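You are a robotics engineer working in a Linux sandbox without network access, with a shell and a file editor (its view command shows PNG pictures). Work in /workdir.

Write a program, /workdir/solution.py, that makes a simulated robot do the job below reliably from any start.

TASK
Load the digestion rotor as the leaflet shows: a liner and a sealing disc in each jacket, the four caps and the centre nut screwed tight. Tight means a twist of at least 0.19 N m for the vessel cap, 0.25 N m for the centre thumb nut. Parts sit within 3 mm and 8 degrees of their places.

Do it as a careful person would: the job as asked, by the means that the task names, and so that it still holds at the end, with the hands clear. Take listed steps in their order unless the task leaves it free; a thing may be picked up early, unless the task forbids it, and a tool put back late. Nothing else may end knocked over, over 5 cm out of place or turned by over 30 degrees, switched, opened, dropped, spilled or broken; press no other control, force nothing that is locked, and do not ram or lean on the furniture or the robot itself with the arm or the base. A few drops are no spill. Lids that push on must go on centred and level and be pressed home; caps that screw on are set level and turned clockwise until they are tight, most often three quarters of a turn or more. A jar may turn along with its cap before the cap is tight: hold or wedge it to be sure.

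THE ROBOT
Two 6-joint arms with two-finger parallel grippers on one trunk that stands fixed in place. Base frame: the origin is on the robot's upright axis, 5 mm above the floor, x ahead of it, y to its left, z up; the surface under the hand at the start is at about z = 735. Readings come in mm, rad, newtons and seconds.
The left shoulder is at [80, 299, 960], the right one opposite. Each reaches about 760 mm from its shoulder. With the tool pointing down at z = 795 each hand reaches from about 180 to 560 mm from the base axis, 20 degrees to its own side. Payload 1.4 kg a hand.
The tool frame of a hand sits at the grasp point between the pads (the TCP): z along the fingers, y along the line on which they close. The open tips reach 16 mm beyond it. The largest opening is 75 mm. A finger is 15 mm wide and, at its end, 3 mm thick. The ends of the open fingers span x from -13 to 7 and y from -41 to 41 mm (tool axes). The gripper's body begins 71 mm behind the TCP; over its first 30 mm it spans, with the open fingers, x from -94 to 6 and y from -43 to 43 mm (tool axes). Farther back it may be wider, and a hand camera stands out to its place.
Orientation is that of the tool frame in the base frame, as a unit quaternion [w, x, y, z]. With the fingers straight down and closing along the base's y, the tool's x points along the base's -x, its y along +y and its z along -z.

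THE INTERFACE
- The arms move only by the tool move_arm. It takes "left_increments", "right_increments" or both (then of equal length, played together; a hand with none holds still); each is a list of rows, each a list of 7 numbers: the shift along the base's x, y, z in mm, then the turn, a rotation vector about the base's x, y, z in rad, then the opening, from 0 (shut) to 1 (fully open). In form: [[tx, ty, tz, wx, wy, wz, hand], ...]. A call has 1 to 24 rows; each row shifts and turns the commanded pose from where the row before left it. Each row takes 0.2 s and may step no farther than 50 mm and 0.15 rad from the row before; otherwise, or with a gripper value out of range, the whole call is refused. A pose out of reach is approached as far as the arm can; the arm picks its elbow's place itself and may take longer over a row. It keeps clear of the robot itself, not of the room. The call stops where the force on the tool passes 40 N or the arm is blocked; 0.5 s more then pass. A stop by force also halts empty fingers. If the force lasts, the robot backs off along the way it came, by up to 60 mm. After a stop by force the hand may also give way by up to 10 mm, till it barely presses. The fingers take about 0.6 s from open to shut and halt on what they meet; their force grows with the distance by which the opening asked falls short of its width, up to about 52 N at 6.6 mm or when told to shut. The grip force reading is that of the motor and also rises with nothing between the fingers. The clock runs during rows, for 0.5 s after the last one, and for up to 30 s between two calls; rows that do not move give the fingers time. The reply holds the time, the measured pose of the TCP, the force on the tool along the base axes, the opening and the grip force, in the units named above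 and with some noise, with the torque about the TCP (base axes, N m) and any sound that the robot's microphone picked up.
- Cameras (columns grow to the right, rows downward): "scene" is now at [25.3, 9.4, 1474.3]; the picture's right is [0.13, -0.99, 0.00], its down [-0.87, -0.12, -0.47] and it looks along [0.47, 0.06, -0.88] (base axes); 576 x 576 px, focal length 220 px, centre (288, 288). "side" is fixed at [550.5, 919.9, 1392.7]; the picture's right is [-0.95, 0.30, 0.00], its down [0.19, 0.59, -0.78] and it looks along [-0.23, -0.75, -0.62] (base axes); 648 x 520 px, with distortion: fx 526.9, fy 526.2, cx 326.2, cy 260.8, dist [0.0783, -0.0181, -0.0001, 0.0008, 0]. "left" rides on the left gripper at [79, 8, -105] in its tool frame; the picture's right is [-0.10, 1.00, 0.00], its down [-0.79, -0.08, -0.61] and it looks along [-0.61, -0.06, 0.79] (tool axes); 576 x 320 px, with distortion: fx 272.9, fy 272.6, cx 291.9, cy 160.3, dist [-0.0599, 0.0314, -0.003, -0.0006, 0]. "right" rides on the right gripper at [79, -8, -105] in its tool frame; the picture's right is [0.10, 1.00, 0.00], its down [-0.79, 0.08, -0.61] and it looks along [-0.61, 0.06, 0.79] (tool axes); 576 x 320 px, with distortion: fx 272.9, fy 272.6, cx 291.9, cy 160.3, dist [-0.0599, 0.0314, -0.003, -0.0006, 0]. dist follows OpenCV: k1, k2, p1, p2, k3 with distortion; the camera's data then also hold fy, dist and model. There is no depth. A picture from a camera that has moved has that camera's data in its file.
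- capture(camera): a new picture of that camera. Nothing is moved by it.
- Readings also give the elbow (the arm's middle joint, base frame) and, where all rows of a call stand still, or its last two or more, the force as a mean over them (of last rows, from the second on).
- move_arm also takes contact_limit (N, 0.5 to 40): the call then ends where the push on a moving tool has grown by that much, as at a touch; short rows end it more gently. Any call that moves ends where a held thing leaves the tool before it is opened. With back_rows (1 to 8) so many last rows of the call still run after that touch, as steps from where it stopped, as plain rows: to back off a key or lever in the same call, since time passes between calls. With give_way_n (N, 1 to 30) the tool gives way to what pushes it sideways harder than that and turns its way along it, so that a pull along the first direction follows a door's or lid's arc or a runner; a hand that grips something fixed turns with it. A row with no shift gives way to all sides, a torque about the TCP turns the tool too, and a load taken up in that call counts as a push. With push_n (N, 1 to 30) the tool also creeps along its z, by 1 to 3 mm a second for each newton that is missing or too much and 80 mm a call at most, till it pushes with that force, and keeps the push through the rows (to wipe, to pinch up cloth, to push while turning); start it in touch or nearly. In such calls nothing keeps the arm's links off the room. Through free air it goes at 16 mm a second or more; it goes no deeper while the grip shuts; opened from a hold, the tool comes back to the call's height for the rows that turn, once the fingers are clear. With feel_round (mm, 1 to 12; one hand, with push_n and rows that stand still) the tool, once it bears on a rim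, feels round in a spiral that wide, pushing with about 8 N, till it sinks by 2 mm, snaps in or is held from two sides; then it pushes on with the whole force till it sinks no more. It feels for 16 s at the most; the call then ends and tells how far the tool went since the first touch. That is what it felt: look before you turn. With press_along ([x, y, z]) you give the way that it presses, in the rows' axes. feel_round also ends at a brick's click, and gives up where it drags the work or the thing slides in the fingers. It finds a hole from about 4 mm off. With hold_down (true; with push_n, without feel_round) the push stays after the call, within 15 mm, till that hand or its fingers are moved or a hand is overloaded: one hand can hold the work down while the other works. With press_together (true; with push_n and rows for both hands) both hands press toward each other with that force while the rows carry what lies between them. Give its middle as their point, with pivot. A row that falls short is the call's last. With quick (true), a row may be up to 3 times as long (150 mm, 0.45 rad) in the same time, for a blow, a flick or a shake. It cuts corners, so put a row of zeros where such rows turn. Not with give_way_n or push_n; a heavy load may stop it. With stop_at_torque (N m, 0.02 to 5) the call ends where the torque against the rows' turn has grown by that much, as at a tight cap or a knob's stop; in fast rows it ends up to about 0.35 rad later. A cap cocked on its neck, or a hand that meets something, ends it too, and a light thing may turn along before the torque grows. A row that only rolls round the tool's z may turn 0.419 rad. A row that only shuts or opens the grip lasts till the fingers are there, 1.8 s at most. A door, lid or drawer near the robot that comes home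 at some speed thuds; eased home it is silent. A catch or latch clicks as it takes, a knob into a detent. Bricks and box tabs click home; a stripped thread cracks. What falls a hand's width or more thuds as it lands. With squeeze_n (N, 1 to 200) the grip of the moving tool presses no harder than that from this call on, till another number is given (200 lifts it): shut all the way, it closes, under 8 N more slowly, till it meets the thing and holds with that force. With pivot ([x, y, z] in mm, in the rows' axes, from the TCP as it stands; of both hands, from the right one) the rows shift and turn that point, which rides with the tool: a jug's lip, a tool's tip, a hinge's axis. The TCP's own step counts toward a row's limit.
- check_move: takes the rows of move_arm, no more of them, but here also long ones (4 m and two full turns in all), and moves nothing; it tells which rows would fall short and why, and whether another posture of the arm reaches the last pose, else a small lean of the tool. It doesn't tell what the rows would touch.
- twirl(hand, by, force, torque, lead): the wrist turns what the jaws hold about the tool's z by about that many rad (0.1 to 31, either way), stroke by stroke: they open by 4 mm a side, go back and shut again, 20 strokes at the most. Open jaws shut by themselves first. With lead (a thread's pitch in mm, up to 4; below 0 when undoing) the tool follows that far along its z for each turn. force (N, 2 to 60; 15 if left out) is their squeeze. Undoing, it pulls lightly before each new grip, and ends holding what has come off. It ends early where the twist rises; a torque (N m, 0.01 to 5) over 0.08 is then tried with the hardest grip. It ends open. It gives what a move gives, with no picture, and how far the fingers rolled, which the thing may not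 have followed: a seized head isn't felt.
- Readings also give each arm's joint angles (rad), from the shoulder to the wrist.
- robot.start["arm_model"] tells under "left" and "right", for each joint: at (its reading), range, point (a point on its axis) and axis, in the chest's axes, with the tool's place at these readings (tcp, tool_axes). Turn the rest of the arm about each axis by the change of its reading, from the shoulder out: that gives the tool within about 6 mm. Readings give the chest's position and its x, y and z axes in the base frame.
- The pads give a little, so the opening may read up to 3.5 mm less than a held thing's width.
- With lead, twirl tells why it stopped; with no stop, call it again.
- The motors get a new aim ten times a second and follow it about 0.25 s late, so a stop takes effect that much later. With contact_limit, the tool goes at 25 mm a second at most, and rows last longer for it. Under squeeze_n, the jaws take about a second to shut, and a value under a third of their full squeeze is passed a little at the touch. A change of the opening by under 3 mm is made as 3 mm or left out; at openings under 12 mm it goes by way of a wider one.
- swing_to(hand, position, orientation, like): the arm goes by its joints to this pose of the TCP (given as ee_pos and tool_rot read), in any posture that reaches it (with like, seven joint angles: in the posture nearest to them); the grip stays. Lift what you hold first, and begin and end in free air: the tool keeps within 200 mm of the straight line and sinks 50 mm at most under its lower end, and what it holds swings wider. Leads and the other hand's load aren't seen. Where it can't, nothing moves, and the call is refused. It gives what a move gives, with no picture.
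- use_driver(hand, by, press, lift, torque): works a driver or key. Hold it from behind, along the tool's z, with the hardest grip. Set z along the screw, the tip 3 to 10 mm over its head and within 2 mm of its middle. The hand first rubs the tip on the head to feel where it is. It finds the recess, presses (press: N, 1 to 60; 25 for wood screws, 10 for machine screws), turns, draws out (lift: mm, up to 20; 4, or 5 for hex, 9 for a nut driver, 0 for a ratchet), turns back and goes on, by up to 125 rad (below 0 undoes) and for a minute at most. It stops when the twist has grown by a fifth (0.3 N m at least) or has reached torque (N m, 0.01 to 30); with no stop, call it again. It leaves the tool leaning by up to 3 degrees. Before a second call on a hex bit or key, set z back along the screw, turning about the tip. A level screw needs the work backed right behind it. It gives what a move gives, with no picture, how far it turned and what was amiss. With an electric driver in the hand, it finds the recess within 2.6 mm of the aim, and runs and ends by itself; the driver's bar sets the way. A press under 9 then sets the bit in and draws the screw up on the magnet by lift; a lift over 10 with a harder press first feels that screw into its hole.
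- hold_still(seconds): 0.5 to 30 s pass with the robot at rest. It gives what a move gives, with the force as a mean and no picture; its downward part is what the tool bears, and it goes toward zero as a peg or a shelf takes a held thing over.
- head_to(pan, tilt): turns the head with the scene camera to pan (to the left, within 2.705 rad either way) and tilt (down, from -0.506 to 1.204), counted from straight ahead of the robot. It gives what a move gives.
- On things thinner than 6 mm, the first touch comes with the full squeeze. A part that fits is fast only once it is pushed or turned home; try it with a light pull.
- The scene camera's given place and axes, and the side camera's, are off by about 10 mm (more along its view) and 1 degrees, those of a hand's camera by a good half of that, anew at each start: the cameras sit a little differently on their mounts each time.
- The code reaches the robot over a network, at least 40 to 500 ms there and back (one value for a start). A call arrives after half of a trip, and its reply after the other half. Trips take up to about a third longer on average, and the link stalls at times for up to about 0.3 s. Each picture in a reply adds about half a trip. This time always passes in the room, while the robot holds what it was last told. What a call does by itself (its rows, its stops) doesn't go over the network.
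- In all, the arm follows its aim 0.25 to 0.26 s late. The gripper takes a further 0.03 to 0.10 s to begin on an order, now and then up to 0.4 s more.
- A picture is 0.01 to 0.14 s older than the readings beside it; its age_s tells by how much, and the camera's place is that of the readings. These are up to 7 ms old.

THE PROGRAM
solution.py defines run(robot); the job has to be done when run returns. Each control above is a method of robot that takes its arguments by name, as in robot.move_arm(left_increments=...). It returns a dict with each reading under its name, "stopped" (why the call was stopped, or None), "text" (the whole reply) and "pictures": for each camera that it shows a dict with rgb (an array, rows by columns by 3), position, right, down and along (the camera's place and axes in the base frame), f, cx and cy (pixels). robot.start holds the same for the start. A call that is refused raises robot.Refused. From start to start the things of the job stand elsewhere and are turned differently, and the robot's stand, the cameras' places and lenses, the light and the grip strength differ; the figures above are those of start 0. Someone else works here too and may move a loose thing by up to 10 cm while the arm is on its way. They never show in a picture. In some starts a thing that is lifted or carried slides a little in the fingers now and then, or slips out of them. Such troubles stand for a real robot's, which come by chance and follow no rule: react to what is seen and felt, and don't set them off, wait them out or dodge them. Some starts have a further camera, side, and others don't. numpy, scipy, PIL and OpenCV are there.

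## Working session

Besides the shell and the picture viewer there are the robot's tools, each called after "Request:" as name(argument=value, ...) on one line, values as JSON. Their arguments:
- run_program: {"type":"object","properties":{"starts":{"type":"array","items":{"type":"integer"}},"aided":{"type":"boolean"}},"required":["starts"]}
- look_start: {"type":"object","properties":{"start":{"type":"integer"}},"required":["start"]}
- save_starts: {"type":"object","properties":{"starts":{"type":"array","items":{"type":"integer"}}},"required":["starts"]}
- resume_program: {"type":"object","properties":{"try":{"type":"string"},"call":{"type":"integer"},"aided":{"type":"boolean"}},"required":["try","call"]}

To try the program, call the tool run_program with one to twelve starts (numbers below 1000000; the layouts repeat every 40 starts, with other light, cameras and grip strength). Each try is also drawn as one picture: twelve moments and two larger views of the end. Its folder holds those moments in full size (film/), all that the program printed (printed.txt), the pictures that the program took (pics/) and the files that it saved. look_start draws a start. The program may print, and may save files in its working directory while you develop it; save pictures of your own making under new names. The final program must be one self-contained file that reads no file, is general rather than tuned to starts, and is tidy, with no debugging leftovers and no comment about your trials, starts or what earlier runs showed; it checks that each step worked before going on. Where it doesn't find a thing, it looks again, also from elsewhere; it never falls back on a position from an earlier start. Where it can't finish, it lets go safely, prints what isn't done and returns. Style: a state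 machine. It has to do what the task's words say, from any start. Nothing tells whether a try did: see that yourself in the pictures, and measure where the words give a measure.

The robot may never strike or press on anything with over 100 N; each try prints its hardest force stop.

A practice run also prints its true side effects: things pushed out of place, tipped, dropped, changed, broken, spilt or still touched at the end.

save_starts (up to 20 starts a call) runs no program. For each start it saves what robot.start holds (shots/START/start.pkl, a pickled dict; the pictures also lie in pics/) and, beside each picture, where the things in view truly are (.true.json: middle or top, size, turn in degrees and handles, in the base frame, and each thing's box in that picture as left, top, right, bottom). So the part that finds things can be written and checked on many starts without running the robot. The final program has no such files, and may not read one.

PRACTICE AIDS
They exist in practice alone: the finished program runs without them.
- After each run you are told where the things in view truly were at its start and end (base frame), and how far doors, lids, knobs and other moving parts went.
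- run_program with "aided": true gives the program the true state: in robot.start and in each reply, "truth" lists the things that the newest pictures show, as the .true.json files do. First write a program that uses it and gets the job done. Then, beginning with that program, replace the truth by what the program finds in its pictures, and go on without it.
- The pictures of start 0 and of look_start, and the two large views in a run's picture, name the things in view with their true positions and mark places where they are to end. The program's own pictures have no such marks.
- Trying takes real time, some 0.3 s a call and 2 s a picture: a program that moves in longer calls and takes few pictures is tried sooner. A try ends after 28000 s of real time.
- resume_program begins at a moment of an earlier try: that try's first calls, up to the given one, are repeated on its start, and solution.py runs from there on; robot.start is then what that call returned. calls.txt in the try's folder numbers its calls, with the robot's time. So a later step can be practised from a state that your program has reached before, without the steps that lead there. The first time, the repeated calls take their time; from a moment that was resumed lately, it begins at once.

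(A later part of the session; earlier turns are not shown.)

```bash
cd /workdir && cat src/30_things.py src/40_view.py
```

```text
# ---------------------------------------------------------------- the things of the job

OTHER, WHITE, OCHRE, RED, BLUE, NAVY, BLACK, STEEL = range(8)
END, WALL, BORE = range(3)
HEX_NORMALS = circle(1, 0, 6)[:3, :2]


class Solid:
    """A round or six-sided prism along z. The bevels are those of its foot, its top and its bore's mouth."""

    def __init__(self, colour, radius, bottom, top, bore=0.0, bevels=(0, 0, 0), six_sided=False, at=(0, 0)):
        self.colour, self.radius, self.bottom, self.top = colour, radius, bottom, top
        self.bore, self.six_sided, self.at = bore, six_sided, np.array([at[0], at[1], 0.0])
        if six_sided:
            outward, slide = np.repeat(circle(1, 0, 6), 6, 0), np.tile(np.linspace(-.45, .45, 6), 6)[:, None]
        else:
            outward, slide = circle(1, 0, 72 if radius > 40 else 28 if radius > 11 else 12), 0
        along = np.cross(up(1), outward)
        rims = [(radius, bottom, 1, -1, bevels[0]), (radius, top, 1, 1, bevels[1])]
        rims += [(bore, bottom, -1, -1, 0), (bore, top, -1, 1, bevels[2])] if bore else []
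        self.corners = np.vstack([r * (outward + slide * along) + up(z) for r, z, _, _, _ in rims])
        self.wall_cuts = np.vstack([bevel * out * outward for _, _, out, _, bevel in rims])
        self.end_cuts = np.repeat([up(bevel * end) for _, _, _, end, bevel in rims], len(outward), 0)
        self.tangents = np.tile(along, (len(rims), 1))

    def crossing(self, eye, rays, radius):
        """Where rays enter and leave the endless prism of this radius."""
        if self.six_sided:
            start, rate = HEX_NORMALS @ eye[:2], rays[:, :2] @ HEX_NORMALS.T + 1e-12
            a, b = (-radius - start) / rate, (radius - start) / rate
            return np.minimum(a, b).max(1), np.maximum(a, b).min(1)
        a, b = rays[:, 0] ** 2 + rays[:, 1] ** 2 + 1e-12, rays[:, :2] @ eye[:2]
        square = b * b - a * (eye[:2] @ eye[:2] - radius ** 2)
        root = np.sqrt(np.maximum(square, 0))
        return np.where(square > 0, (-b - root) / a, np.inf), np.where(square > 0, (root - b) / a, -np.inf)

    def hit(self, eye, rays):
        """Distance along each ray and the face that it meets."""
        eye = eye - self.at
        a, b = (self.bottom - eye[2]) / (rays[:, 2] + 1e-12), (self.top - eye[2]) / (rays[:, 2] + 1e-12)
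        near, far = np.minimum(a, b), np.maximum(a, b)
        enter, leave = self.crossing(eye, rays, self.radius)
        distance, face = np.maximum(near, enter), np.where(enter > near, WALL, END)
        if self.bore:
            bore_enter, bore_leave = self.crossing(eye, rays, self.bore)
            within = (bore_enter < distance) & (distance < bore_leave)
            distance, face = np.where(within, bore_leave, distance), np.where(within, BORE, face)
        return np.where((distance < np.minimum(far, leave)) & (distance > 0), distance, np.inf), face

    def outline(self, eye):
        """Points on the rims and sides as seen from the eye, without and with the bevels, and their tangents."""
        eye = eye - self.at
        facing_wall, facing_end = (((eye - self.corners) * cuts).sum(1) for cuts in (self.wall_cuts, self.end_cuts))
        on_end = (facing_wall * facing_end < 0) & (abs(facing_wall) > abs(facing_end))
        rims = self.corners - np.where(on_end[:, None], self.wall_cuts, self.end_cuts)
        if self.six_sided:
            angles, radius = (np.arange(6) + .5) * PI / 3, self.radius / math.cos(PI / 6)
        else:
            half = math.acos(min(1.0, self.radius / max(1e-6, math.hypot(eye[0], eye[1]))))
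            angles, radius = bearing(eye) + np.array([-half, half]), self.radius
        count = int(np.clip((self.top - self.bottom) / 3, 2, 14))
        angle, z = grid(angles, self.bottom + (self.top - self.bottom) * (np.arange(count) + .5) / count).T
        sides = np.c_[radius * np.cos(angle), radius * np.sin(angle), z]
        return (np.vstack([self.corners, sides]) + self.at, np.vstack([rims, sides]) + self.at,
                np.vstack([self.tangents, np.tile(up(1), (len(z), 1))]))


SOCKETS = np.array([(39.0, 39.0, 0), (-39.0, 39.0, 0), (-39.0, -39.0, 0), (39.0, -39.0, 0)])
ROTOR_SOLIDS = [Solid(WHITE, 88, 3.6, 16, 0, (0, 2, 0)), Solid(WHITE, 10.1, 16, 124.8), Solid(STEEL, 4.5, 124.8, 161.3)] + \
               [Solid(NAVY, 23, 16, 31.8, 17.9, (0, 0, 2), True, socket) for socket in SOCKETS]

# body: the prism that a search looks for; grip and width: where the fingers take the part;
# entry and seat: height of its foot over the bench where it first meets its place, and where it rests.
Kind = namedtuple('Kind', 'name count height radius body solids grip width entry seat')
ROTOR = Kind('rotor', 1, 162, 88, ROTOR_SOLIDS[0], ROTOR_SOLIDS, 0, 0, 0, 0)
JACKET = Kind('jacket', 4, 80, 20, Solid(OCHRE, 19, 0, 80),
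              [Solid(OCHRE, 17.7, 0, 17.8, six_sided=True), Solid(OCHRE, 18.75, 17.8, 80, 14.6, (0, 0, 1.2))],
              70, 36.5, 32, 16)
LINER = Kind('liner', 4, 72, 17.3, Solid(WHITE, 14.8, 0, 72),
             [Solid(WHITE, 14.55, 0, 62, 11.45, (0.6, 0, 0)), Solid(WHITE, 17.3, 62, 72, 11.45, (0, 0.2, 1.4)),
              Solid(WHITE, 11.5, 0, 4)], 68, 33, 96, 34)
DISC = Kind('sealing disc', 4, 18, 16.5, Solid(RED, 16.5, 9.5, 18),
            [Solid(WHITE, 11.3, 0, 9.5, 0, (1.4, 0, 0)), Solid(RED, 16.5, 9.5, 18, 0, (0, 0.6, 0))],
            17, 31.7, 106, 96.5)
CAP = Kind('cap', 4, 38, 24.5, Solid(BLUE, 24, 0, 38),
           [Solid(BLUE, 24.35, 0, 38, 18.5, (1.4, 1.9, 0)), Solid(BLUE, 20, 31, 37.9)], 31, 47.5, 114.5, 94)
SHIELD = Kind('shield', 1, 24, 76, Solid(OCHRE, 76, 0, 6),
              [Solid(OCHRE, 76, 0, 6.2, 0, (0, 0.5, 0)), Solid(WHITE, 19.1, 6.2, 24.2, 5.25, (0, 0.7, 0.4))],
              16, 37.2, 162, 125)
NUT = Kind('centre nut', 1, 24, 19, Solid(BLACK, 19, 6, 24),
           [Solid(BLACK, 8, 0, 6), Solid(BLACK, 19, 6, 24, 5.1, (0, 0.6, 0.2))], 15, 36.5, 162, 157)
LEAFLET_ORDER = (JACKET, LINER, DISC, CAP, SHIELD, NUT)


class Thing(Frame):
    """The rotor or a part. Its parent is the bench, the thing that it sits on or the tool that holds it."""

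    def __init__(self, belief, kind):
        super().__init__(belief, None, np.zeros(3), EYE, np.zeros(6))
        self.kind = kind
        self.support = 0.0      # share of its outline that the last picture of it confirmed
        self.seen_in = None     # the last picture that confirmed it
        self.certain = False    # seen too well to be something else
        self.flats_known = False

    def centre(self):
        p, R = self.pose()
        return p + R[:, 2] * self.kind.height / 2

    def bound(self):
        return math.hypot(self.kind.radius, self.kind.height / 2) + 1

    def rides_on(self, base):
        return self is base or isinstance(self.parent, Thing) and self.parent.rides_on(base)

    def upright(self):
        return lean(self.pose()[1]) < 0.3


def cast(things, eye, rays):
    """For each ray the distance, colour and face of what it meets first."""
    nearest, colour, face = np.full(len(rays), np.inf), np.full(len(rays), OTHER), np.full(len(rays), END)
    for thing in things:
        offset = thing.centre() - eye
        close = np.flatnonzero(offset @ offset - (rays @ offset) ** 2 < thing.bound() ** 2)
        if not len(close):
            continue
        p, R = thing.pose()
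        local_eye, local_rays = (eye - p) @ R, rays[close] @ R
        for solid in thing.kind.solids:
            distance, met = solid.hit(local_eye, local_rays)
            first = distance < nearest[close]
            index = close[first]
            nearest[index], colour[index], face[index] = distance[first], solid.colour, met[first]
    return nearest, colour, face


# ---------------------------------------------------------------- pictures

def ramp(value, low, high):
    return np.clip((value - low) / (high - low), 0, 1)


def picture_pose(picture):
    axes = np.array([picture['right'], picture['down'], picture['along']]).T
    return np.array(picture['position'], float), Rotation.from_matrix(axes).as_matrix()


class View:
    """A picture with its lens, its camera's frame, and how well each pixel matches each colour."""

    def __init__(self, picture, camera, tools, bench_z):
        self.camera = camera
        self.raw = np.asarray(picture['rgb'])
        self.height, self.width = self.raw.shape[:2]
        self.focal = np.array([picture['f'], picture.get('fy', picture['f'])])
        self.middle = np.array([picture['cx'], picture['cy']]) - 0.5
        self.distortion = np.array(picture.get('dist', np.zeros(5)), float)
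        self.eye, self.axes = camera.pose()
        self.tools = tools
        self.mask_robot()
        self.rgb = self.balanced(bench_z)
        self.likeness = self.classify(cv2.GaussianBlur(self.rgb, (0, 0), 0.6))

    def project(self, points):
        local = (points - self.eye) @ self.axes
        depth = np.maximum(local[..., 2], 1e-3)
        x, y = np.clip(local[..., 0] / depth, -20, 20), np.clip(local[..., 1] / depth, -20, 20)
        k1, k2, p1, p2, k3 = self.distortion
        r2 = np.minimum(x * x + y * y, 2.0)
        gain = 1 + r2 * (k1 + r2 * (k2 + r2 * k3)) + 2 * p1 * y + 2 * p2 * x
        return np.stack([x * gain + p2 * r2, y * gain + p1 * r2], -1) * self.focal + self.middle

    def rays(self, pixels):
        level = (np.asarray(pixels, float).reshape(-1, 1, 2) - self.middle) / self.focal
        level = cv2.undistortPoints(level, EYE, self.distortion).reshape(-1, 2)
        return unit(np.c_[level, np.ones(len(level))] @ self.axes.T)

    @staticmethod
    def sample(image, pixels, beyond=0.0):
        flat = np.clip(pixels, -9, 9999).astype(np.float32).reshape(-1, 2)
        sheet = np.resize(flat, (len(flat) // 512 + 1, 512, 2))
        values = cv2.remap(image, sheet, None, cv2.INTER_LINEAR, borderValue=beyond)
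        return values.reshape((-1,) + image.shape[2:])[:len(flat)].reshape(pixels.shape[:-1] + image.shape[2:])

    def mm_per_pixel(self, points):
        return norm(points - self.eye) / self.focal[0]

    def paint(self, mask, points, hull=True):
        points = points[(points - self.eye) @ self.axes[:, 2] > 15]
        if len(points) > 2:
            pixels = self.project(points).round().astype(np.int32)
            cv2.fillPoly(mask, [cv2.convexHull(pixels) if hull else pixels], 1.0)

    def mask_robot(self):
        """Mark where the robot hides the bench (hidden) and where it hides a held part (covered)."""
        hidden, covered = np.zeros((2, self.height, self.width), np.float32)
        self.paint(hidden, box_points(*CHEST_PLATE, 40) + [10, 0, 0])
        dark = cv2.blur(self.raw[..., 1], (3, 3)) < 0.7 * np.median(self.raw[..., 1])
        hidden = cv2.morphologyEx(hidden * dark, cv2.MORPH_OPEN, np.ones((17, 17)))
        for tool in self.tools:
            p, R = tool.pose()
            for sign in (1, -1):
                back, inside = [(face + [0, tool.gap / 2, 0]) * [1, sign, 1] @ R.T + p
                                for face in (FINGER_BACK, FINGER_INSIDE)]
                if tool is self.camera.parent:
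                    self.paint(covered, back, False)
                    self.paint(hidden, inside, False)
                else:
                    self.paint(hidden, np.vstack([back, inside]))
            if tool is self.camera.parent:
                self.paint(covered, box_points((-20, -45, -90), (7, 45, -58), 20) @ R.T + p)
                continue
            self.paint(hidden, GRIPPER_BODY @ R.T + p)
            joints = link_ends(tool.q) + ARM_BASE[tool.side]
            ball = 48 * unit(box_points((-1, -1, -1), (1, 1, 1), 1))
            for a, b in zip(joints, joints[1:]):
                self.paint(hidden, np.vstack([ball + a + (b - a) * share for share in np.linspace(0, 1, 5)]))
        self.covered = cv2.dilate(covered, np.ones((3, 3)))
        self.hidden = cv2.dilate(np.maximum(hidden, covered), np.ones((7, 7)))
        for mask in (self.covered, self.hidden):
            mask[:4], mask[-4:], mask[:, :4], mask[:, -4:] = 1, 1, 1, 1

    def balanced(self, bench_z):
        """The picture with its brightness and colour cast set by the bench top."""
        rgb, bench = self.raw.astype(np.float32), np.array([100, 112, 122], np.float32)
        pixels = grid(np.arange(6, self.width, 6), np.arange(6, self.height, 6))
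        rays = self.rays(pixels)
        spots = self.eye + rays * ((bench_z - self.eye[2]) / np.minimum(rays[:, 2], -1e-3))[:, None]
        colours = self.sample(rgb, pixels) + 1
        blueness = np.log(colours[:, 2] / colours[:, 0])
        plain = (abs(spots[:, 0] - 480) < 320) & (abs(spots[:, 1]) < 750) & (abs(blueness - 0.2) < 0.17) & \
                (colours[:, 1] > 45) & (colours[:, 1] < 185) & (self.sample(self.hidden, pixels) < 0.5)
        if plain.sum() < 40:
            return rgb
        level = np.percentile(colours[plain, 1], 40)
        tint = np.median(colours[plain] / colours[plain, 1:2], 0)
        return rgb * (np.clip(bench / bench[1] / tint, 0.88, 1.14) * np.clip(108 / level, 0.6, 1.8)).astype(np.float32)

    @staticmethod
    def classify(rgb):
        red, green, blue = np.log(rgb + 6).transpose(2, 0, 1)
        warmth, redness, light = red - blue, red - green, rgb[..., 1]
        grey = ramp(warmth, -0.17, -0.09) * ramp(warmth, 0.30, 0.18)
        reddish = ramp(redness - 0.62 * warmth, -0.03, 0.08)
        likeness = {WHITE: grey * ramp(light, 70, 115),
                    OCHRE: ramp(warmth, 0.22, 0.45) * ramp(redness, 0.03, 0.12) * (1 - reddish),
                    RED: ramp(redness, 0.15, 0.4) * reddish,
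                    BLUE: ramp(warmth, -0.40, -0.62),
                    NAVY: ramp(warmth, -0.28, -0.45),
                    BLACK: ramp(light, 98, 74) * ramp(abs(warmth), 0.22, 0.12)}
        likeness[STEEL] = grey
        return {colour: np.ascontiguousarray(image, np.float32) for colour, image in likeness.items()}

    def mask_of(self, things, margin):
        """The pixels that the robot or these things account for."""
        mask = self.hidden.copy()
        for thing in things:
            p, R = thing.pose()
            for solid in thing.kind.solids:
                ends = (solid.bottom - margin / 2, solid.top + margin / 2)
                self.paint(mask, np.vstack([circle(solid.radius + margin, z, 16) + solid.at for z in ends]) @ R.T + p)
        return mask

    def shows(self, colour, points, mask):
        """Mean likeness over the last axis of the points, and the share of them that is not masked."""
        pixels = self.project(points)
        clear = 1 - self.sample(mask, pixels, 1.0)
        return (self.sample(self.likeness[colour], pixels) * clear).sum(-1) / (clear.sum(-1) + 0.5), clear.mean(-1)

    def match(self, kind, feet, axes, mask):
        """How much it looks as if a part had its foot and its axis so, for many such poses."""
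        body = kind.body
        sight = feet + axes * (body.bottom + body.top) / 2 - self.eye
        across = unit(np.cross(axes, sight))
        away = np.cross(across, axes) * -np.sign((sight * axes).sum(-1, keepdims=True) + 1e-9)
        levels = np.linspace(body.bottom + 1, body.top - 1, 4)
        inner = np.vstack([circle(0.75 * body.radius, z, 8) for z in levels])
        arc = circle(1, 0, 8)[1:4]
        rim = np.vstack([np.tile([(1, 0, 0), (-1, 0, 0)], (4, 1)), arc, -arc])
        rim_levels = np.r_[np.repeat(levels, 2), [body.top + 3] * 3, [body.bottom - 3] * 3]
        frames = np.stack([across, away, axes + 0 * across], 1)
        radius = body.radius + np.maximum(4, 2 * norm(sight) / self.focal[0])
        outer = rim * radius[:, None, None] + rim_levels[:, None] * up(1)
        filled, visible = self.shows(body.colour, feet[:, None] + inner @ frames, mask)
        spilt, _ = self.shows(body.colour, feet[:, None] + outer @ frames, mask)
        return (filled - 0.8 * spilt) * ramp(visible, 0.15, 0.6)


class Outline:
    """Points on the visible edges of a frame, and where a view shows these edges."""

    def __init__(self, view, frame, points, tangents, colours, darker):
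        self.view, self.frame, self.points, self.tangents = view, frame, points, tangents
        self.colours, self.darker = colours, darker
        self.found, self.normals, self.trust = np.zeros((len(points), 2)), None, np.zeros(len(points))

    @staticmethod
    def trace(view, frame, points, tangents):
        p, R = frame.pose()
        placed = points @ R.T + p
        pixels = view.project(placed)
        along = unit(view.project(placed + 0.2 * tangents @ R.T) - pixels)
        return placed, pixels, np.c_[along[:, 1], -along[:, 0]]

    @classmethod
    def of_thing(cls, view, thing, scene):
        """The outline of a thing together with all that sits on it."""
        pieces = []
        for member in (other for other in scene if other.rides_on(thing)):
            (p, R), (at, axes) = member.pose(), member.pose_in(thing)
            for solid in member.kind.solids:
                corners, points, tangents = solid.outline((view.eye - p) @ R)
                pieces.append((corners @ axes.T + at, points @ axes.T + at, tangents @ axes.T))
        corners, points, tangents = (np.vstack(column) for column in zip(*pieces))
        placed, pixels, normals = cls.trace(view, thing, corners, tangents)
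        mask = view.covered if thing.parent is view.camera.parent else view.hidden
        index = np.flatnonzero(view.sample(mask, pixels, 1.0) < 0.5)
        if not len(index):
            return cls(view, thing, points[index], tangents[index], np.zeros((0, 2), int), np.zeros(0))
        probes = pixels[index, None] + np.array([-2, -0.3, 0.3, 2])[:, None] * normals[index, None]
        depth, colour, face = (column.reshape(-1, 4) for column in cast(scene, view.eye, view.rays(probes)))
        nearer, slack = norm(placed[index] - view.eye)[:, None] - depth[:, 1:3], 2 + 2 * view.mm_per_pixel(placed[index])
        bore, alike = face == BORE, colour[:, :-1] == colour[:, 1:]
        darker = (bore[:, 2:].all(1) * 1.0 - bore[:, :2].all(1)) * (bore[:, 1] != bore[:, 2]) * alike[:, 1]
        clean = ((alike == [True, False, True]).all(1) | (darker != 0)) & (nearer.max(1) < 9 + slack) & (nearer.min(1) < slack)
        return cls(view, thing, points[index[clean]], tangents[index[clean]], colour[clean, 1:3], darker[clean])

    @classmethod
    def of_fingers(cls, view, tool):
        points, tangents, outward = [], [], []
        for sign in (1, -1):
            for a, b, side in FINGER_OUTLINES:
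                line = (np.linspace(a, b, 10) + [0, tool.gap / 2, 0]) * [1, sign, 1]
                points.append(line)
                tangents.append(np.tile(unit(line[1] - line[0]), (10, 1)))
                outward.append(np.tile([0, sign * side, 0], (10, 1)))
        points, tangents = np.vstack(points), np.vstack(tangents)
        _, pixels, normals = cls.trace(view, tool, points, tangents)
        beside = cls.trace(view, tool, points + np.vstack(outward), tangents)[1]
        leaving = ((beside - pixels) * normals).sum(1) > 0
        colours = np.where(leaving[:, None], [BLACK, OTHER], [OTHER, BLACK])
        return cls(view, tool, points, tangents, colours, np.where(leaving, -1.0, 1.0))

    def quality(self, step, before, after):
        """How well a step in colour between two pixels suits each edge; the edges run along the first axis."""
        like = np.zeros((2, 2) + before.shape[:-1])
        for side in (0, 1):
            for colour in set(self.colours[:, side]) - {OTHER}:
                rows = self.colours[:, side] == colour
                like[side][:, rows] = self.view.sample(self.view.likeness[colour], np.array([before[rows], after[rows]]))
        first, second = self.colours[:, :1], self.colours[:, 1:]
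        fits_before = np.where(first == OTHER, 1 - 0.75 * like[1, 0], 0.15 + 0.85 * like[0, 0])
        fits_after = np.where(second == OTHER, 1 - 0.75 * like[0, 1], 0.15 + 0.85 * like[1, 1])
        fits = np.where(first == second, 0.6 * np.maximum(fits_before, fits_after), fits_before * fits_after)
        return ramp(norm(step), 0.35, 1.6) * fits * (self.darker[:, None] * step.sum(-1) <= 0)

    def scan(self, shifts, blur):
        """How well the outline suits the view, give or take so many pixels, after each of these shifts."""
        view = self.view
        placed, _, normals = self.trace(view, self.frame, self.points, self.tangents)
        pixels = view.project(placed[:, None] + shifts)
        before, after = pixels - blur * normals[:, None], pixels + blur * normals[:, None]
        step = np.sqrt(view.sample(view.rgb, after) + 10) - np.sqrt(view.sample(view.rgb, before) + 10)
        return self.quality(step, before, after).mean(0)

    def search(self, reach):
        """Look across each edge, this many pixels either way, for the step between its two colours."""
        view = self.view
        _, pixels, normals = self.trace(view, self.frame, self.points, self.tangents)
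        offsets = np.arange(-reach - 2.5, reach + 2.51, 0.5)
        lines = pixels[:, None] + offsets[:, None] * normals[:, None]
        along = np.c_[-normals[:, 1], normals[:, 0]][:, None]
        profile = np.sqrt(sum(view.sample(view.rgb, lines + k * along) for k in (-1, 0, 1)) / 3 + 10)
        step = profile[:, 6:-2] - profile[:, 2:-6]
        strength = norm(step)
        quality = self.quality(step, lines[:, :-8], lines[:, 8:])[:, 1:-1]
        quality *= (strength[:, 1:-1] >= strength[:, 2:]) & (strength[:, 1:-1] > strength[:, :-2])
        offsets = offsets[5:-5]
        best = (quality * np.sqrt(np.minimum(strength[:, 1:-1], 4)) * np.exp(-0.5 * (offsets / reach) ** 2)).argmax(1)
        rows = np.arange(len(best))
        a, b, c = (strength[rows, best + k] for k in range(3))
        shift = offsets[best] + np.clip(0.25 * (a - c) / np.minimum(a - 2 * b + c, -1e-6), -0.25, 0.25)
        self.found, self.normals = pixels + shift[:, None] * normals, normals
        self.trust = ramp(quality[rows, best], 0.05, 0.5)

    def misses(self):
        p, R = self.frame.pose()
        return ((self.found - self.view.project(self.points @ R.T + p)) * self.normals).sum(1)

    def slopes(self):
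        """How far each edge moves in the picture with a shift or turn of the frame against the camera."""
        p, R = self.frame.pose()
        placed = self.points @ R.T + p
        moved = self.view.project(placed[:, None] + 0.01 * EYE) - self.view.project(placed)[:, None]
        by_shift = (moved * self.normals[:, None]).sum(-1) / 0.01
        return np.c_[by_shift, np.cross(placed, by_shift)]

    def support(self):
        """The share of the outline that the view bears out."""
        return float(np.mean(np.minimum(1, 2.5 * self.trust) * ramp(abs(self.misses()), 1.8, 0.9)))

    def correct(self, prior, change, tolerance):
        """One round of the iterated Kalman update. Returns the change from the prior and the new covariance."""
        belief, view = self.frame.belief, self.view
        misses, slopes = self.misses(), self.slopes()
        weights = self.trust / (1 + (misses / tolerance) ** 2) ** 2
        weights = weights / (0.45 ** 2 * (1 + weights.sum() / 15))
        relative = self.frame.motions() - view.camera.motions()
        information, spread = slopes.T * weights @ slopes, belief.cov @ relative.T
        gain = spread @ np.linalg.inv(np.eye(6) + information @ relative @ spread)
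        change = gain @ (slopes.T @ (weights * misses) + information @ relative @ change)
        belief.set_means(prior, change)
        view.eye, view.axes = view.camera.pose()
        learnt = gain @ information @ spread.T
        return change, belief.cov - (learnt + learnt.T) / 2
```

```bash
cd /workdir && cat src/50_world.py
```

```text
# ---------------------------------------------------------------- finding and tracking things

def read_angles(side, reply):
    """Joint readings, sharpened with the finer reading of the TCP's place."""
    joints, sign = reply[side + '_joint angles'], 1 if side == 'left' else -1
    q = np.array([-sign * joints[0], joints[1], joints[3], joints[4], sign * (joints[5] - PI / 2), sign * joints[6]])
    shifts = jacobian(q)[:3]
    error = reply[side + '_ee_pos'] - ARM_BASE[side] - forward(q)[0]
    return q + shifts.T @ np.linalg.solve(shifts @ shifts.T + EYE * 170.0 ** 2, error)


def workspace(step):
    """Points of the bench, in its frame, on which a part may stand."""
    spots = grid(np.arange(110, 860, step), np.arange(-860, 900, step), [0])
    return spots[np.hypot(spots[:, 0] - ARM_BASE['left'][0], abs(spots[:, 1]) - ARM_BASE['left'][1]) < 810]


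def window(middle, reach, step):
    steps = np.arange(-(reach // step), reach // step + 1) * step
    return middle + grid(steps, steps, [0])


def resting_poses(kind, tumbled):
    """Ways in which a part can rest: its foot as seen from the spot under its middle, and its axes."""
    poses = [(np.zeros(3), EYE)]
    if tumbled and kind is not SHIELD:
        poses.append((up(kind.height), rx(PI)))
        for angle in np.arange(24) * PI / 12:
            poses.append((rz(angle) @ [-kind.height / 2, 0, (kind.radius + kind.body.radius) / 2], rz(angle) @ ry(PI / 2)))
    return poses


Fit = namedtuple('Fit', 'support count means cov')


class World:
    """Where everything is, as far as the pictures have shown."""
    SOCKET_RIMS = np.vstack([np.vstack([circle(20.6, 32, 6), circle(23.8, 32, 6) @ rz(PI / 6)]) + socket
                             for socket in SOCKETS])

    def __init__(self, start):
        self.belief = belief = Belief()
        self.bench = Frame(belief, None, up(738), EYE, [0, 0, 10, 0, 0, 0])
        self.head = Frame(belief, None, np.zeros(3), EYE, np.zeros(6))
        self.tools = {side: Tool(belief, side, read_angles(side, start)) for side in SIDES}
        self.cameras = {'scene': Frame(belief, self.head, np.zeros(3), EYE, [10, 10, 16, .02, .02, .02])}
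        for side, tool in self.tools.items():
            (p, R), (eye, axes) = forward(tool.q), picture_pose(start['pictures'][side])
            self.cameras[side] = Frame(belief, tool, (eye - ARM_BASE[side] - p) @ R, R.T @ axes, [7, 6, 8, .012, .012, .012])
        self.rotor = Thing(belief, ROTOR)
        self.parts = []
        self.mounts_known = set()
        self.clutter = None
        self.dismissed = []     # kinds and places for which a close look found no such part

    def located(self):
        return [thing for thing in [self.rotor] + self.parts if thing.parent]

    def loose(self, kind):
        return [part for part in self.parts if part.parent is self.bench and part.kind is kind]

    def missing(self):
        """The kinds of which not all parts are located."""
        return [kind for kind in (SHIELD, JACKET, CAP, DISC, LINER, NUT)
                if sum(part.kind is kind for part in self.located()) < kind.count]

    def spare(self, kind):
        """A part of this kind that is not located."""
        for part in self.parts:
            if part.kind is kind and not part.parent:
                return part
        self.parts.append(Thing(self.belief, kind))
        return self.parts[-1]

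    def view(self, name, picture):
        if name == 'scene':
            self.head.p, self.head.R = picture_pose(picture)
        return View(picture, self.cameras[name], list(self.tools.values()), self.bench.p[2])

    def observe(self, name, picture):
        """Confirm and sharpen the places of the things in a picture, and forget those that are gone."""
        view, rotor, tool = self.view(name, picture), self.rotor, self.tools.get(name)
        if tool and tool.gap > 30 and all(part.parent is not tool for part in self.parts):
            self.fit_fingers(view)
        if rotor.parent is None or self.in_view(view, rotor) and self.confirm(view, rotor) is False:
            self.find_rotor(view)
        if tool and rotor.seen_in is view and not rotor.flats_known:
            self.find_socket_flats(view)
        for part in sorted(self.parts, key=lambda part: norm(part.centre() - view.eye)):
            if part.parent in (self.bench, rotor, view.camera.parent) and self.in_view(view, part) and \
                    self.confirm(view, part) is False:
                if part.parent is self.bench and self.gone(view, part):
                    part.parent = None
        return view

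    def in_view(self, view, thing):
        offset = thing.centre() - view.eye
        return (view.camera.parent is self.head or norm(offset) < 480) and offset @ view.axes[:, 2] > 0.45 * norm(offset)

    def gone(self, view, part):
        """Whether the view shows much of a part's place, and nothing of its colour there."""
        body, (p, R) = part.kind.body, part.pose()
        points = np.vstack([circle(0.7 * body.radius, z, 8) for z in np.linspace(body.bottom, body.top, 5)]) @ R.T + p
        nearer = [thing for thing in self.located()
                  if thing is not part and norm(thing.centre() - view.eye) < norm(part.centre() - view.eye)]
        filled, visible = view.shows(body.colour, points, view.mask_of(nearer, 2))
        return visible > 0.5 and filled < 0.2

    def doubt(self, view, thing):
        """Uncertainty in mm of a thing's place across the line of sight."""
        relative, centre = thing.motions() - view.camera.motions(), thing.centre()
        shift = relative[:3] + np.cross(relative[3:].T, centre).T
        across = np.cross(shift.T, unit(centre - view.eye)).T
        return math.sqrt(np.trace(across @ self.belief.cov @ across.T))

    def fit(self, view, frame, shift=None, reaches=(6, 4, 2.5, 2)):
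        """Fit a thing or the fingers to a view, beginning with a shift. Leaves the belief as it was."""
        belief = self.belief
        prior, change, cov, outline = belief.means(), np.zeros(len(belief.cov)), belief.cov, None
        if shift is not None:
            middle, (p, R) = up((frame.kind.body.bottom + frame.kind.body.top) / 2), frame.pose()
            mark = Outline(view, frame, np.array([middle, middle]), None, None, None)
            mark.found, mark.normals, mark.trust = view.project(p + R @ middle + shift), np.eye(2), np.ones(2)
            for _ in range(2):
                change, _ = mark.correct(prior, change, math.inf)
        for count, reach in enumerate(reaches):
            if count % 2 == 0:
                outline = Outline.of_fingers(view, frame) if isinstance(frame, Tool) else \
                    Outline.of_thing(view, frame, self.located())
            if len(outline.points) < 16:
                break
            outline.search(reach)
            for tolerance in (reach, 0.55 * reach):
                change, cov = outline.correct(prior, change, tolerance)
        fitted = Fit(outline.support() if len(outline.points) >= 16 else 0.0, len(outline.points), belief.means(), cov)
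        self.adopt(view, prior, belief.cov)
        return fitted

    def adopt(self, view, means, cov):
        self.belief.cov = cov
        self.belief.set_means(means, np.zeros(len(cov)))
        view.eye, view.axes = view.camera.pose()

    def accept(self, view, thing, fitted):
        self.adopt(view, fitted.means, fitted.cov)
        thing.support, thing.seen_in = fitted.support, view
        close = view.camera.parent is not self.head and fitted.count > 30
        thing.certain |= fitted.support > (0.68 if close else 0.9 if thing.upright() else 1)

    def fit_fingers(self, view):
        """Learn how the camera sits on its hand from where it shows the fingers."""
        camera, tool = view.camera, view.camera.parent
        if tool.side not in self.mounts_known:
            outline = Outline.of_fingers(view, tool)
            placed, _, normals = Outline.trace(view, tool, outline.points, outline.tangents)
            dark = ramp(view.rgb.max(2), 105, 65)
            for step, margin in ((2.5, 7), (0.7, 3)):
                shifts = step * grid(*[np.arange(-8, 9)] * 3)
                pixels = view.project(placed - (shifts @ tool.pose()[1].T)[:, None])
                inward = margin * normals * outline.darker[:, None]
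                scores = (view.sample(dark, pixels + inward) - view.sample(dark, pixels - inward)).mean(1)
                camera.p = camera.p + shifts[np.argmax(scores - (norm(shifts) / 200) ** 2)]
                view.eye, view.axes = camera.pose()
        fitted = self.fit(view, tool, reaches=(3, 2) if tool.side in self.mounts_known else (8, 6, 4, 3, 2))
        if fitted.support > 0.6:
            self.adopt(view, fitted.means, fitted.cov)
            self.mounts_known.add(tool.side)
        view.mask_robot()

    def rotor_scores(self, view, spots, yaws):
        """How much it looks as if the rotor, with what it carries, stood on each spot at each yaw."""
        spots = (spots + self.bench.p)[:, None]
        plate, visible = view.shows(WHITE, spots + circle(82, 16, 24), view.hidden)
        plate = plate - view.shows(WHITE, spots + circle(100, 10, 24), view.hidden)[0]
        marks = [(NAVY, self.SOCKET_RIMS)]
        for kind in (JACKET, CAP):
            cores = [part.p + circle(10, z, 4) for part in self.parts if part.parent is self.rotor and part.kind is kind
                     for z in (0.4 * kind.height, 0.8 * kind.height)]
            marks += [(kind.body.colour, np.vstack(cores))] if cores else []
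        scores = [plate + np.mean([view.shows(colour, spots + points @ rz(yaw).T, view.hidden)[0]
                                   for colour, points in marks], 0) for yaw in yaws]
        return np.array(scores).T / 2 * ramp(visible, 0.1, 0.4)[:, None]

    def best_rotor_pose(self, view, spots, yaws):
        scores = self.rotor_scores(view, spots, yaws)
        spot, yaw = np.unravel_index(scores.argmax(), scores.shape)
        return scores.max(), spots[spot], yaws[yaw]

    def rough_shift(self, view, thing, outline):
        """Where a thing seems to be if its place is too unsure for its edges to be found at once."""
        doubt, scale = self.doubt(view, thing), view.mm_per_pixel(thing.centre())
        if thing.parent is not self.bench or doubt < 1.5 * scale:
            return None
        step = max(1.5 * scale, doubt / 7)
        shifts = window(np.zeros(3), min(3.5 * doubt + 4, 80), step)
        if thing is self.rotor and doubt > 5:
            scores = self.rotor_scores(view, thing.p + shifts, [bearing(thing.R[:, 0])])[:, 0]
        else:
            scores = outline.scan(shifts, step / scale)
        return shifts[np.argmax(scores - 0.01 * (norm(shifts) / doubt) ** 2)]

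    def confirm(self, view, thing):
        """Look for a thing at or near its place. True if it is there, False if not, None if the place is hidden."""
        outline = Outline.of_thing(view, thing, self.located())
        if len(outline.points) < 20:
            return None
        if thing.parent is view.camera.parent:
            drift, pivot = np.array([.5, .06, .5, .003, .012, .003]), GRIP_POINT
        else:
            drift, pivot = np.array([.3, .3, 0, 0, 0, .004]) * (thing.parent is self.bench), None
        cov, fits = self.belief.cov, []
        for scale in (1, 20):
            self.belief.cov = cov.copy()
            thing.loosen(scale * drift, pivot)
            fits.append(self.fit(view, thing, self.rough_shift(view, thing, outline),
                                 (6, 4, 2.5, 2) if scale == 1 else (12, 9, 6, 4, 2.5, 2)))
            if fits[0].support > 0.75 or not drift.any():
                break
        self.belief.cov = cov
        best = fits[-1] if fits[-1].support > max(0.6, fits[0].support + 0.12) else fits[0]
        if best.support > 0.5:
            self.accept(view, thing, best)
        return best.support > 0.5

    def try_poses(self, view, thing, parent, poses, sigma, needed, pivot=None):
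        """Fit a thing from each of several poses and keep the best, if its outline has the needed support."""
        belief = self.belief
        former, means, cov, fits = thing.parent, belief.means(), belief.cov, []
        for p, R in poses:
            belief.cov = cov.copy()
            thing.put(parent, p, R, sigma, pivot)
            fits.append(self.fit(view, thing, reaches=(9, 6, 4, 3, 2.5, 2)[2 * (view.camera.parent is self.head):]))
        best = max(fits, key=lambda fitted: fitted.support * min(1, fitted.count / 22))
        if best.support * min(1, best.count / 22) < needed:
            thing.parent = former
            self.adopt(view, means, cov)
            return False
        self.accept(view, thing, best)
        return True

    def find_rotor(self, view):
        rotor = self.rotor
        yaw = bearing(rotor.R[:, 0]) if rotor.parent else 0.0
        spots = window(rotor.p, 150, 7) if rotor.parent else workspace(8)
        spots = spots[np.argsort(-self.rotor_scores(view, spots, [yaw])[:, 0])[:40]]
        _, spot, yaw = self.best_rotor_pose(view, spots, yaw + np.arange(-18, 18) * PI / 36)
        score, spot, yaw = self.best_rotor_pose(view, window(spot, 8, 2), yaw + np.arange(-3, 4) * PI / 120)
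        if rotor.parent:
            turned = wrap(yaw - bearing(rotor.R[:, 0]), PI / 2)
            yaws = bearing(rotor.R[:, 0]) + turned + np.array([0, -PI / 2 * np.sign(turned)])
        else:
            yaws = [yaw, yaw + PI / 2]
        if score > 0.25:
            self.try_poses(view, rotor, self.bench, [(spot, rz(yaw)) for yaw in yaws], [30, 30, 0, 0, 0, .2], 0.5)

    def find_socket_flats(self, view):
        """The sockets' places repeat with each quarter turn of the rotor, their flats do not."""
        rotor, scores = self.rotor, []
        for _ in range(2):
            rotor.R = rotor.R @ rz(PI / 2)
            outline = Outline.of_thing(view, rotor, self.located())
            rims = (outline.colours == NAVY).any(1)
            outline.search(3)
            scores.append(np.sum((outline.trust * np.exp(-0.5 * (outline.misses() / 0.7) ** 2))[rims]) / (rims.sum() + 30))
        if scores[0] > scores[1]:
            rotor.R = rotor.R @ rz(PI / 2)
        rotor.flats_known = abs(scores[0] - scores[1]) > 0.12

    def find_missing(self, view):
        for tumbled in (False, True):
            for kind in self.missing():
                self.find_parts(view, kind, tumbled)

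    def find_parts(self, view, kind, tumbled):
        """Search the view for parts of a kind that are not located."""
        from_head, mask = view.camera.parent is self.head, view.mask_of(self.located(), 1)
        spots = workspace(3 if from_head else 2.5)
        middles = spots + self.bench.p + up(15 if tumbled else (kind.body.bottom + kind.body.top) / 2)
        near = (view.mm_per_pixel(middles) < 1.7) | from_head
        probes = middles[near, None] + circle(0.5 * kind.body.radius, 0, 3)
        spots = spots[near][view.shows(kind.body.colour, probes, mask)[0] > 0.3]
        taken = [(other.centre(), other.kind.radius + kind.radius - 8) for other in self.located() if other.parent is self.bench]
        for place, radius in taken + [(place, 20) for dismissed, place in self.dismissed if dismissed is kind and from_head]:
            spots = spots[norm(spots[:, :2] - place[:2]) > radius]
        spots, poses = spots[::len(spots) // 6000 + 1], resting_poses(kind, tumbled)
        scores = np.array([view.match(kind, self.bench.p + spots + foot, R[:, 2], mask) for foot, R in poses]).T
        for _ in range(kind.count + 8):
            if kind not in self.missing() or not scores.size or scores.max() < 0.25:
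                return
            here = np.flatnonzero(norm(spots - spots[scores.max(1).argmax()]) < kind.radius + 15)
            local = scores[here]
            ranked = [0] + [k for k in np.argsort(-local.max(0))[:5] if k and local[:, k].max() > local.max() - 0.15]
            guesses = [(spots[here[local[:, k].argmax()]] + poses[k][0], poses[k][1]) for k in ranked]
            part = self.spare(kind)
            part.flats_known = part.certain = False
            needed = 0.68 + 0.3 * max(0.0, 0.6 - local.max())
            self.try_poses(view, part, self.bench, guesses, [20, 20, .2, .003, .003, .3], needed)
            scores[here] = 0

    def find_ends(self, view, part):
        """Turn a loose part end for end if a close view bears out more of its outline so. True if it is turned."""
        belief, fits = self.belief, []
        cov = belief.cov
        for _ in range(2):
            part.p, part.R, belief.cov = part.p + part.R[:, 2] * part.kind.height, part.R @ rx(PI), cov.copy()
            part.loosen([3, 3, 0, 0, 0, .05], part.centre() - self.bench.p)
            fits.append(self.fit(view, part))
        belief.cov = cov
        turned, kept = (fitted.count * (fitted.support - 0.5) for fitted in fits)
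        if turned > kept + 2:
            self.accept(view, part, fits[0])
        return turned > kept + 2

    def find_held(self, view, part):
        """Find a part that has slid or swung in the fingers."""
        down = -part.parent.pose()[1][2]
        poses = [(GRIP_POINT + ry(swing) @ (part.p - GRIP_POINT) + slide * down, ry(swing) @ part.R)
                 for swing in np.arange(-4, 5) * 0.2 for slide in (0, 8)]
        return self.try_poses(view, part, part.parent, poses, [6, .4, 6, .02, .15, .02], 0.6, GRIP_POINT)

    def find_seated(self, view, part, base, foot, R):
        """Find a part in its seat or caught above it."""
        heights = np.arange(0, part.kind.entry - part.kind.seat + 8, 5)
        return self.try_poses(view, part, base, [(foot + up(height), R) for height in heights], [.7, .7, 4, .06, .06, .05], 0.55)

    def find_flats(self, view, jacket):
        """Find how a jacket's six-sided foot is turned about its axis, if the view shows its lower edge."""
        R, scores, angles = jacket.R, [], np.arange(30) * PI / 90
        for angle in angles:
            jacket.R = R @ rz(angle)
            outline = Outline.of_thing(view, jacket, self.located())
            if np.sum(outline.points[:, 2] < 1) < 8:
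                break
            outline.search(2)
            scores.append(np.mean((outline.trust * np.exp(-0.5 * (outline.misses() / 0.7) ** 2))[outline.points[:, 2] < 19]))
        jacket.R = R
        if len(scores) == len(angles) and max(scores) > 0.3:
            jacket.R = R @ rz(angles[np.argmax(ndimage.gaussian_filter1d(scores, 1.5, mode='wrap'))])
            jacket.flats_known = True
```

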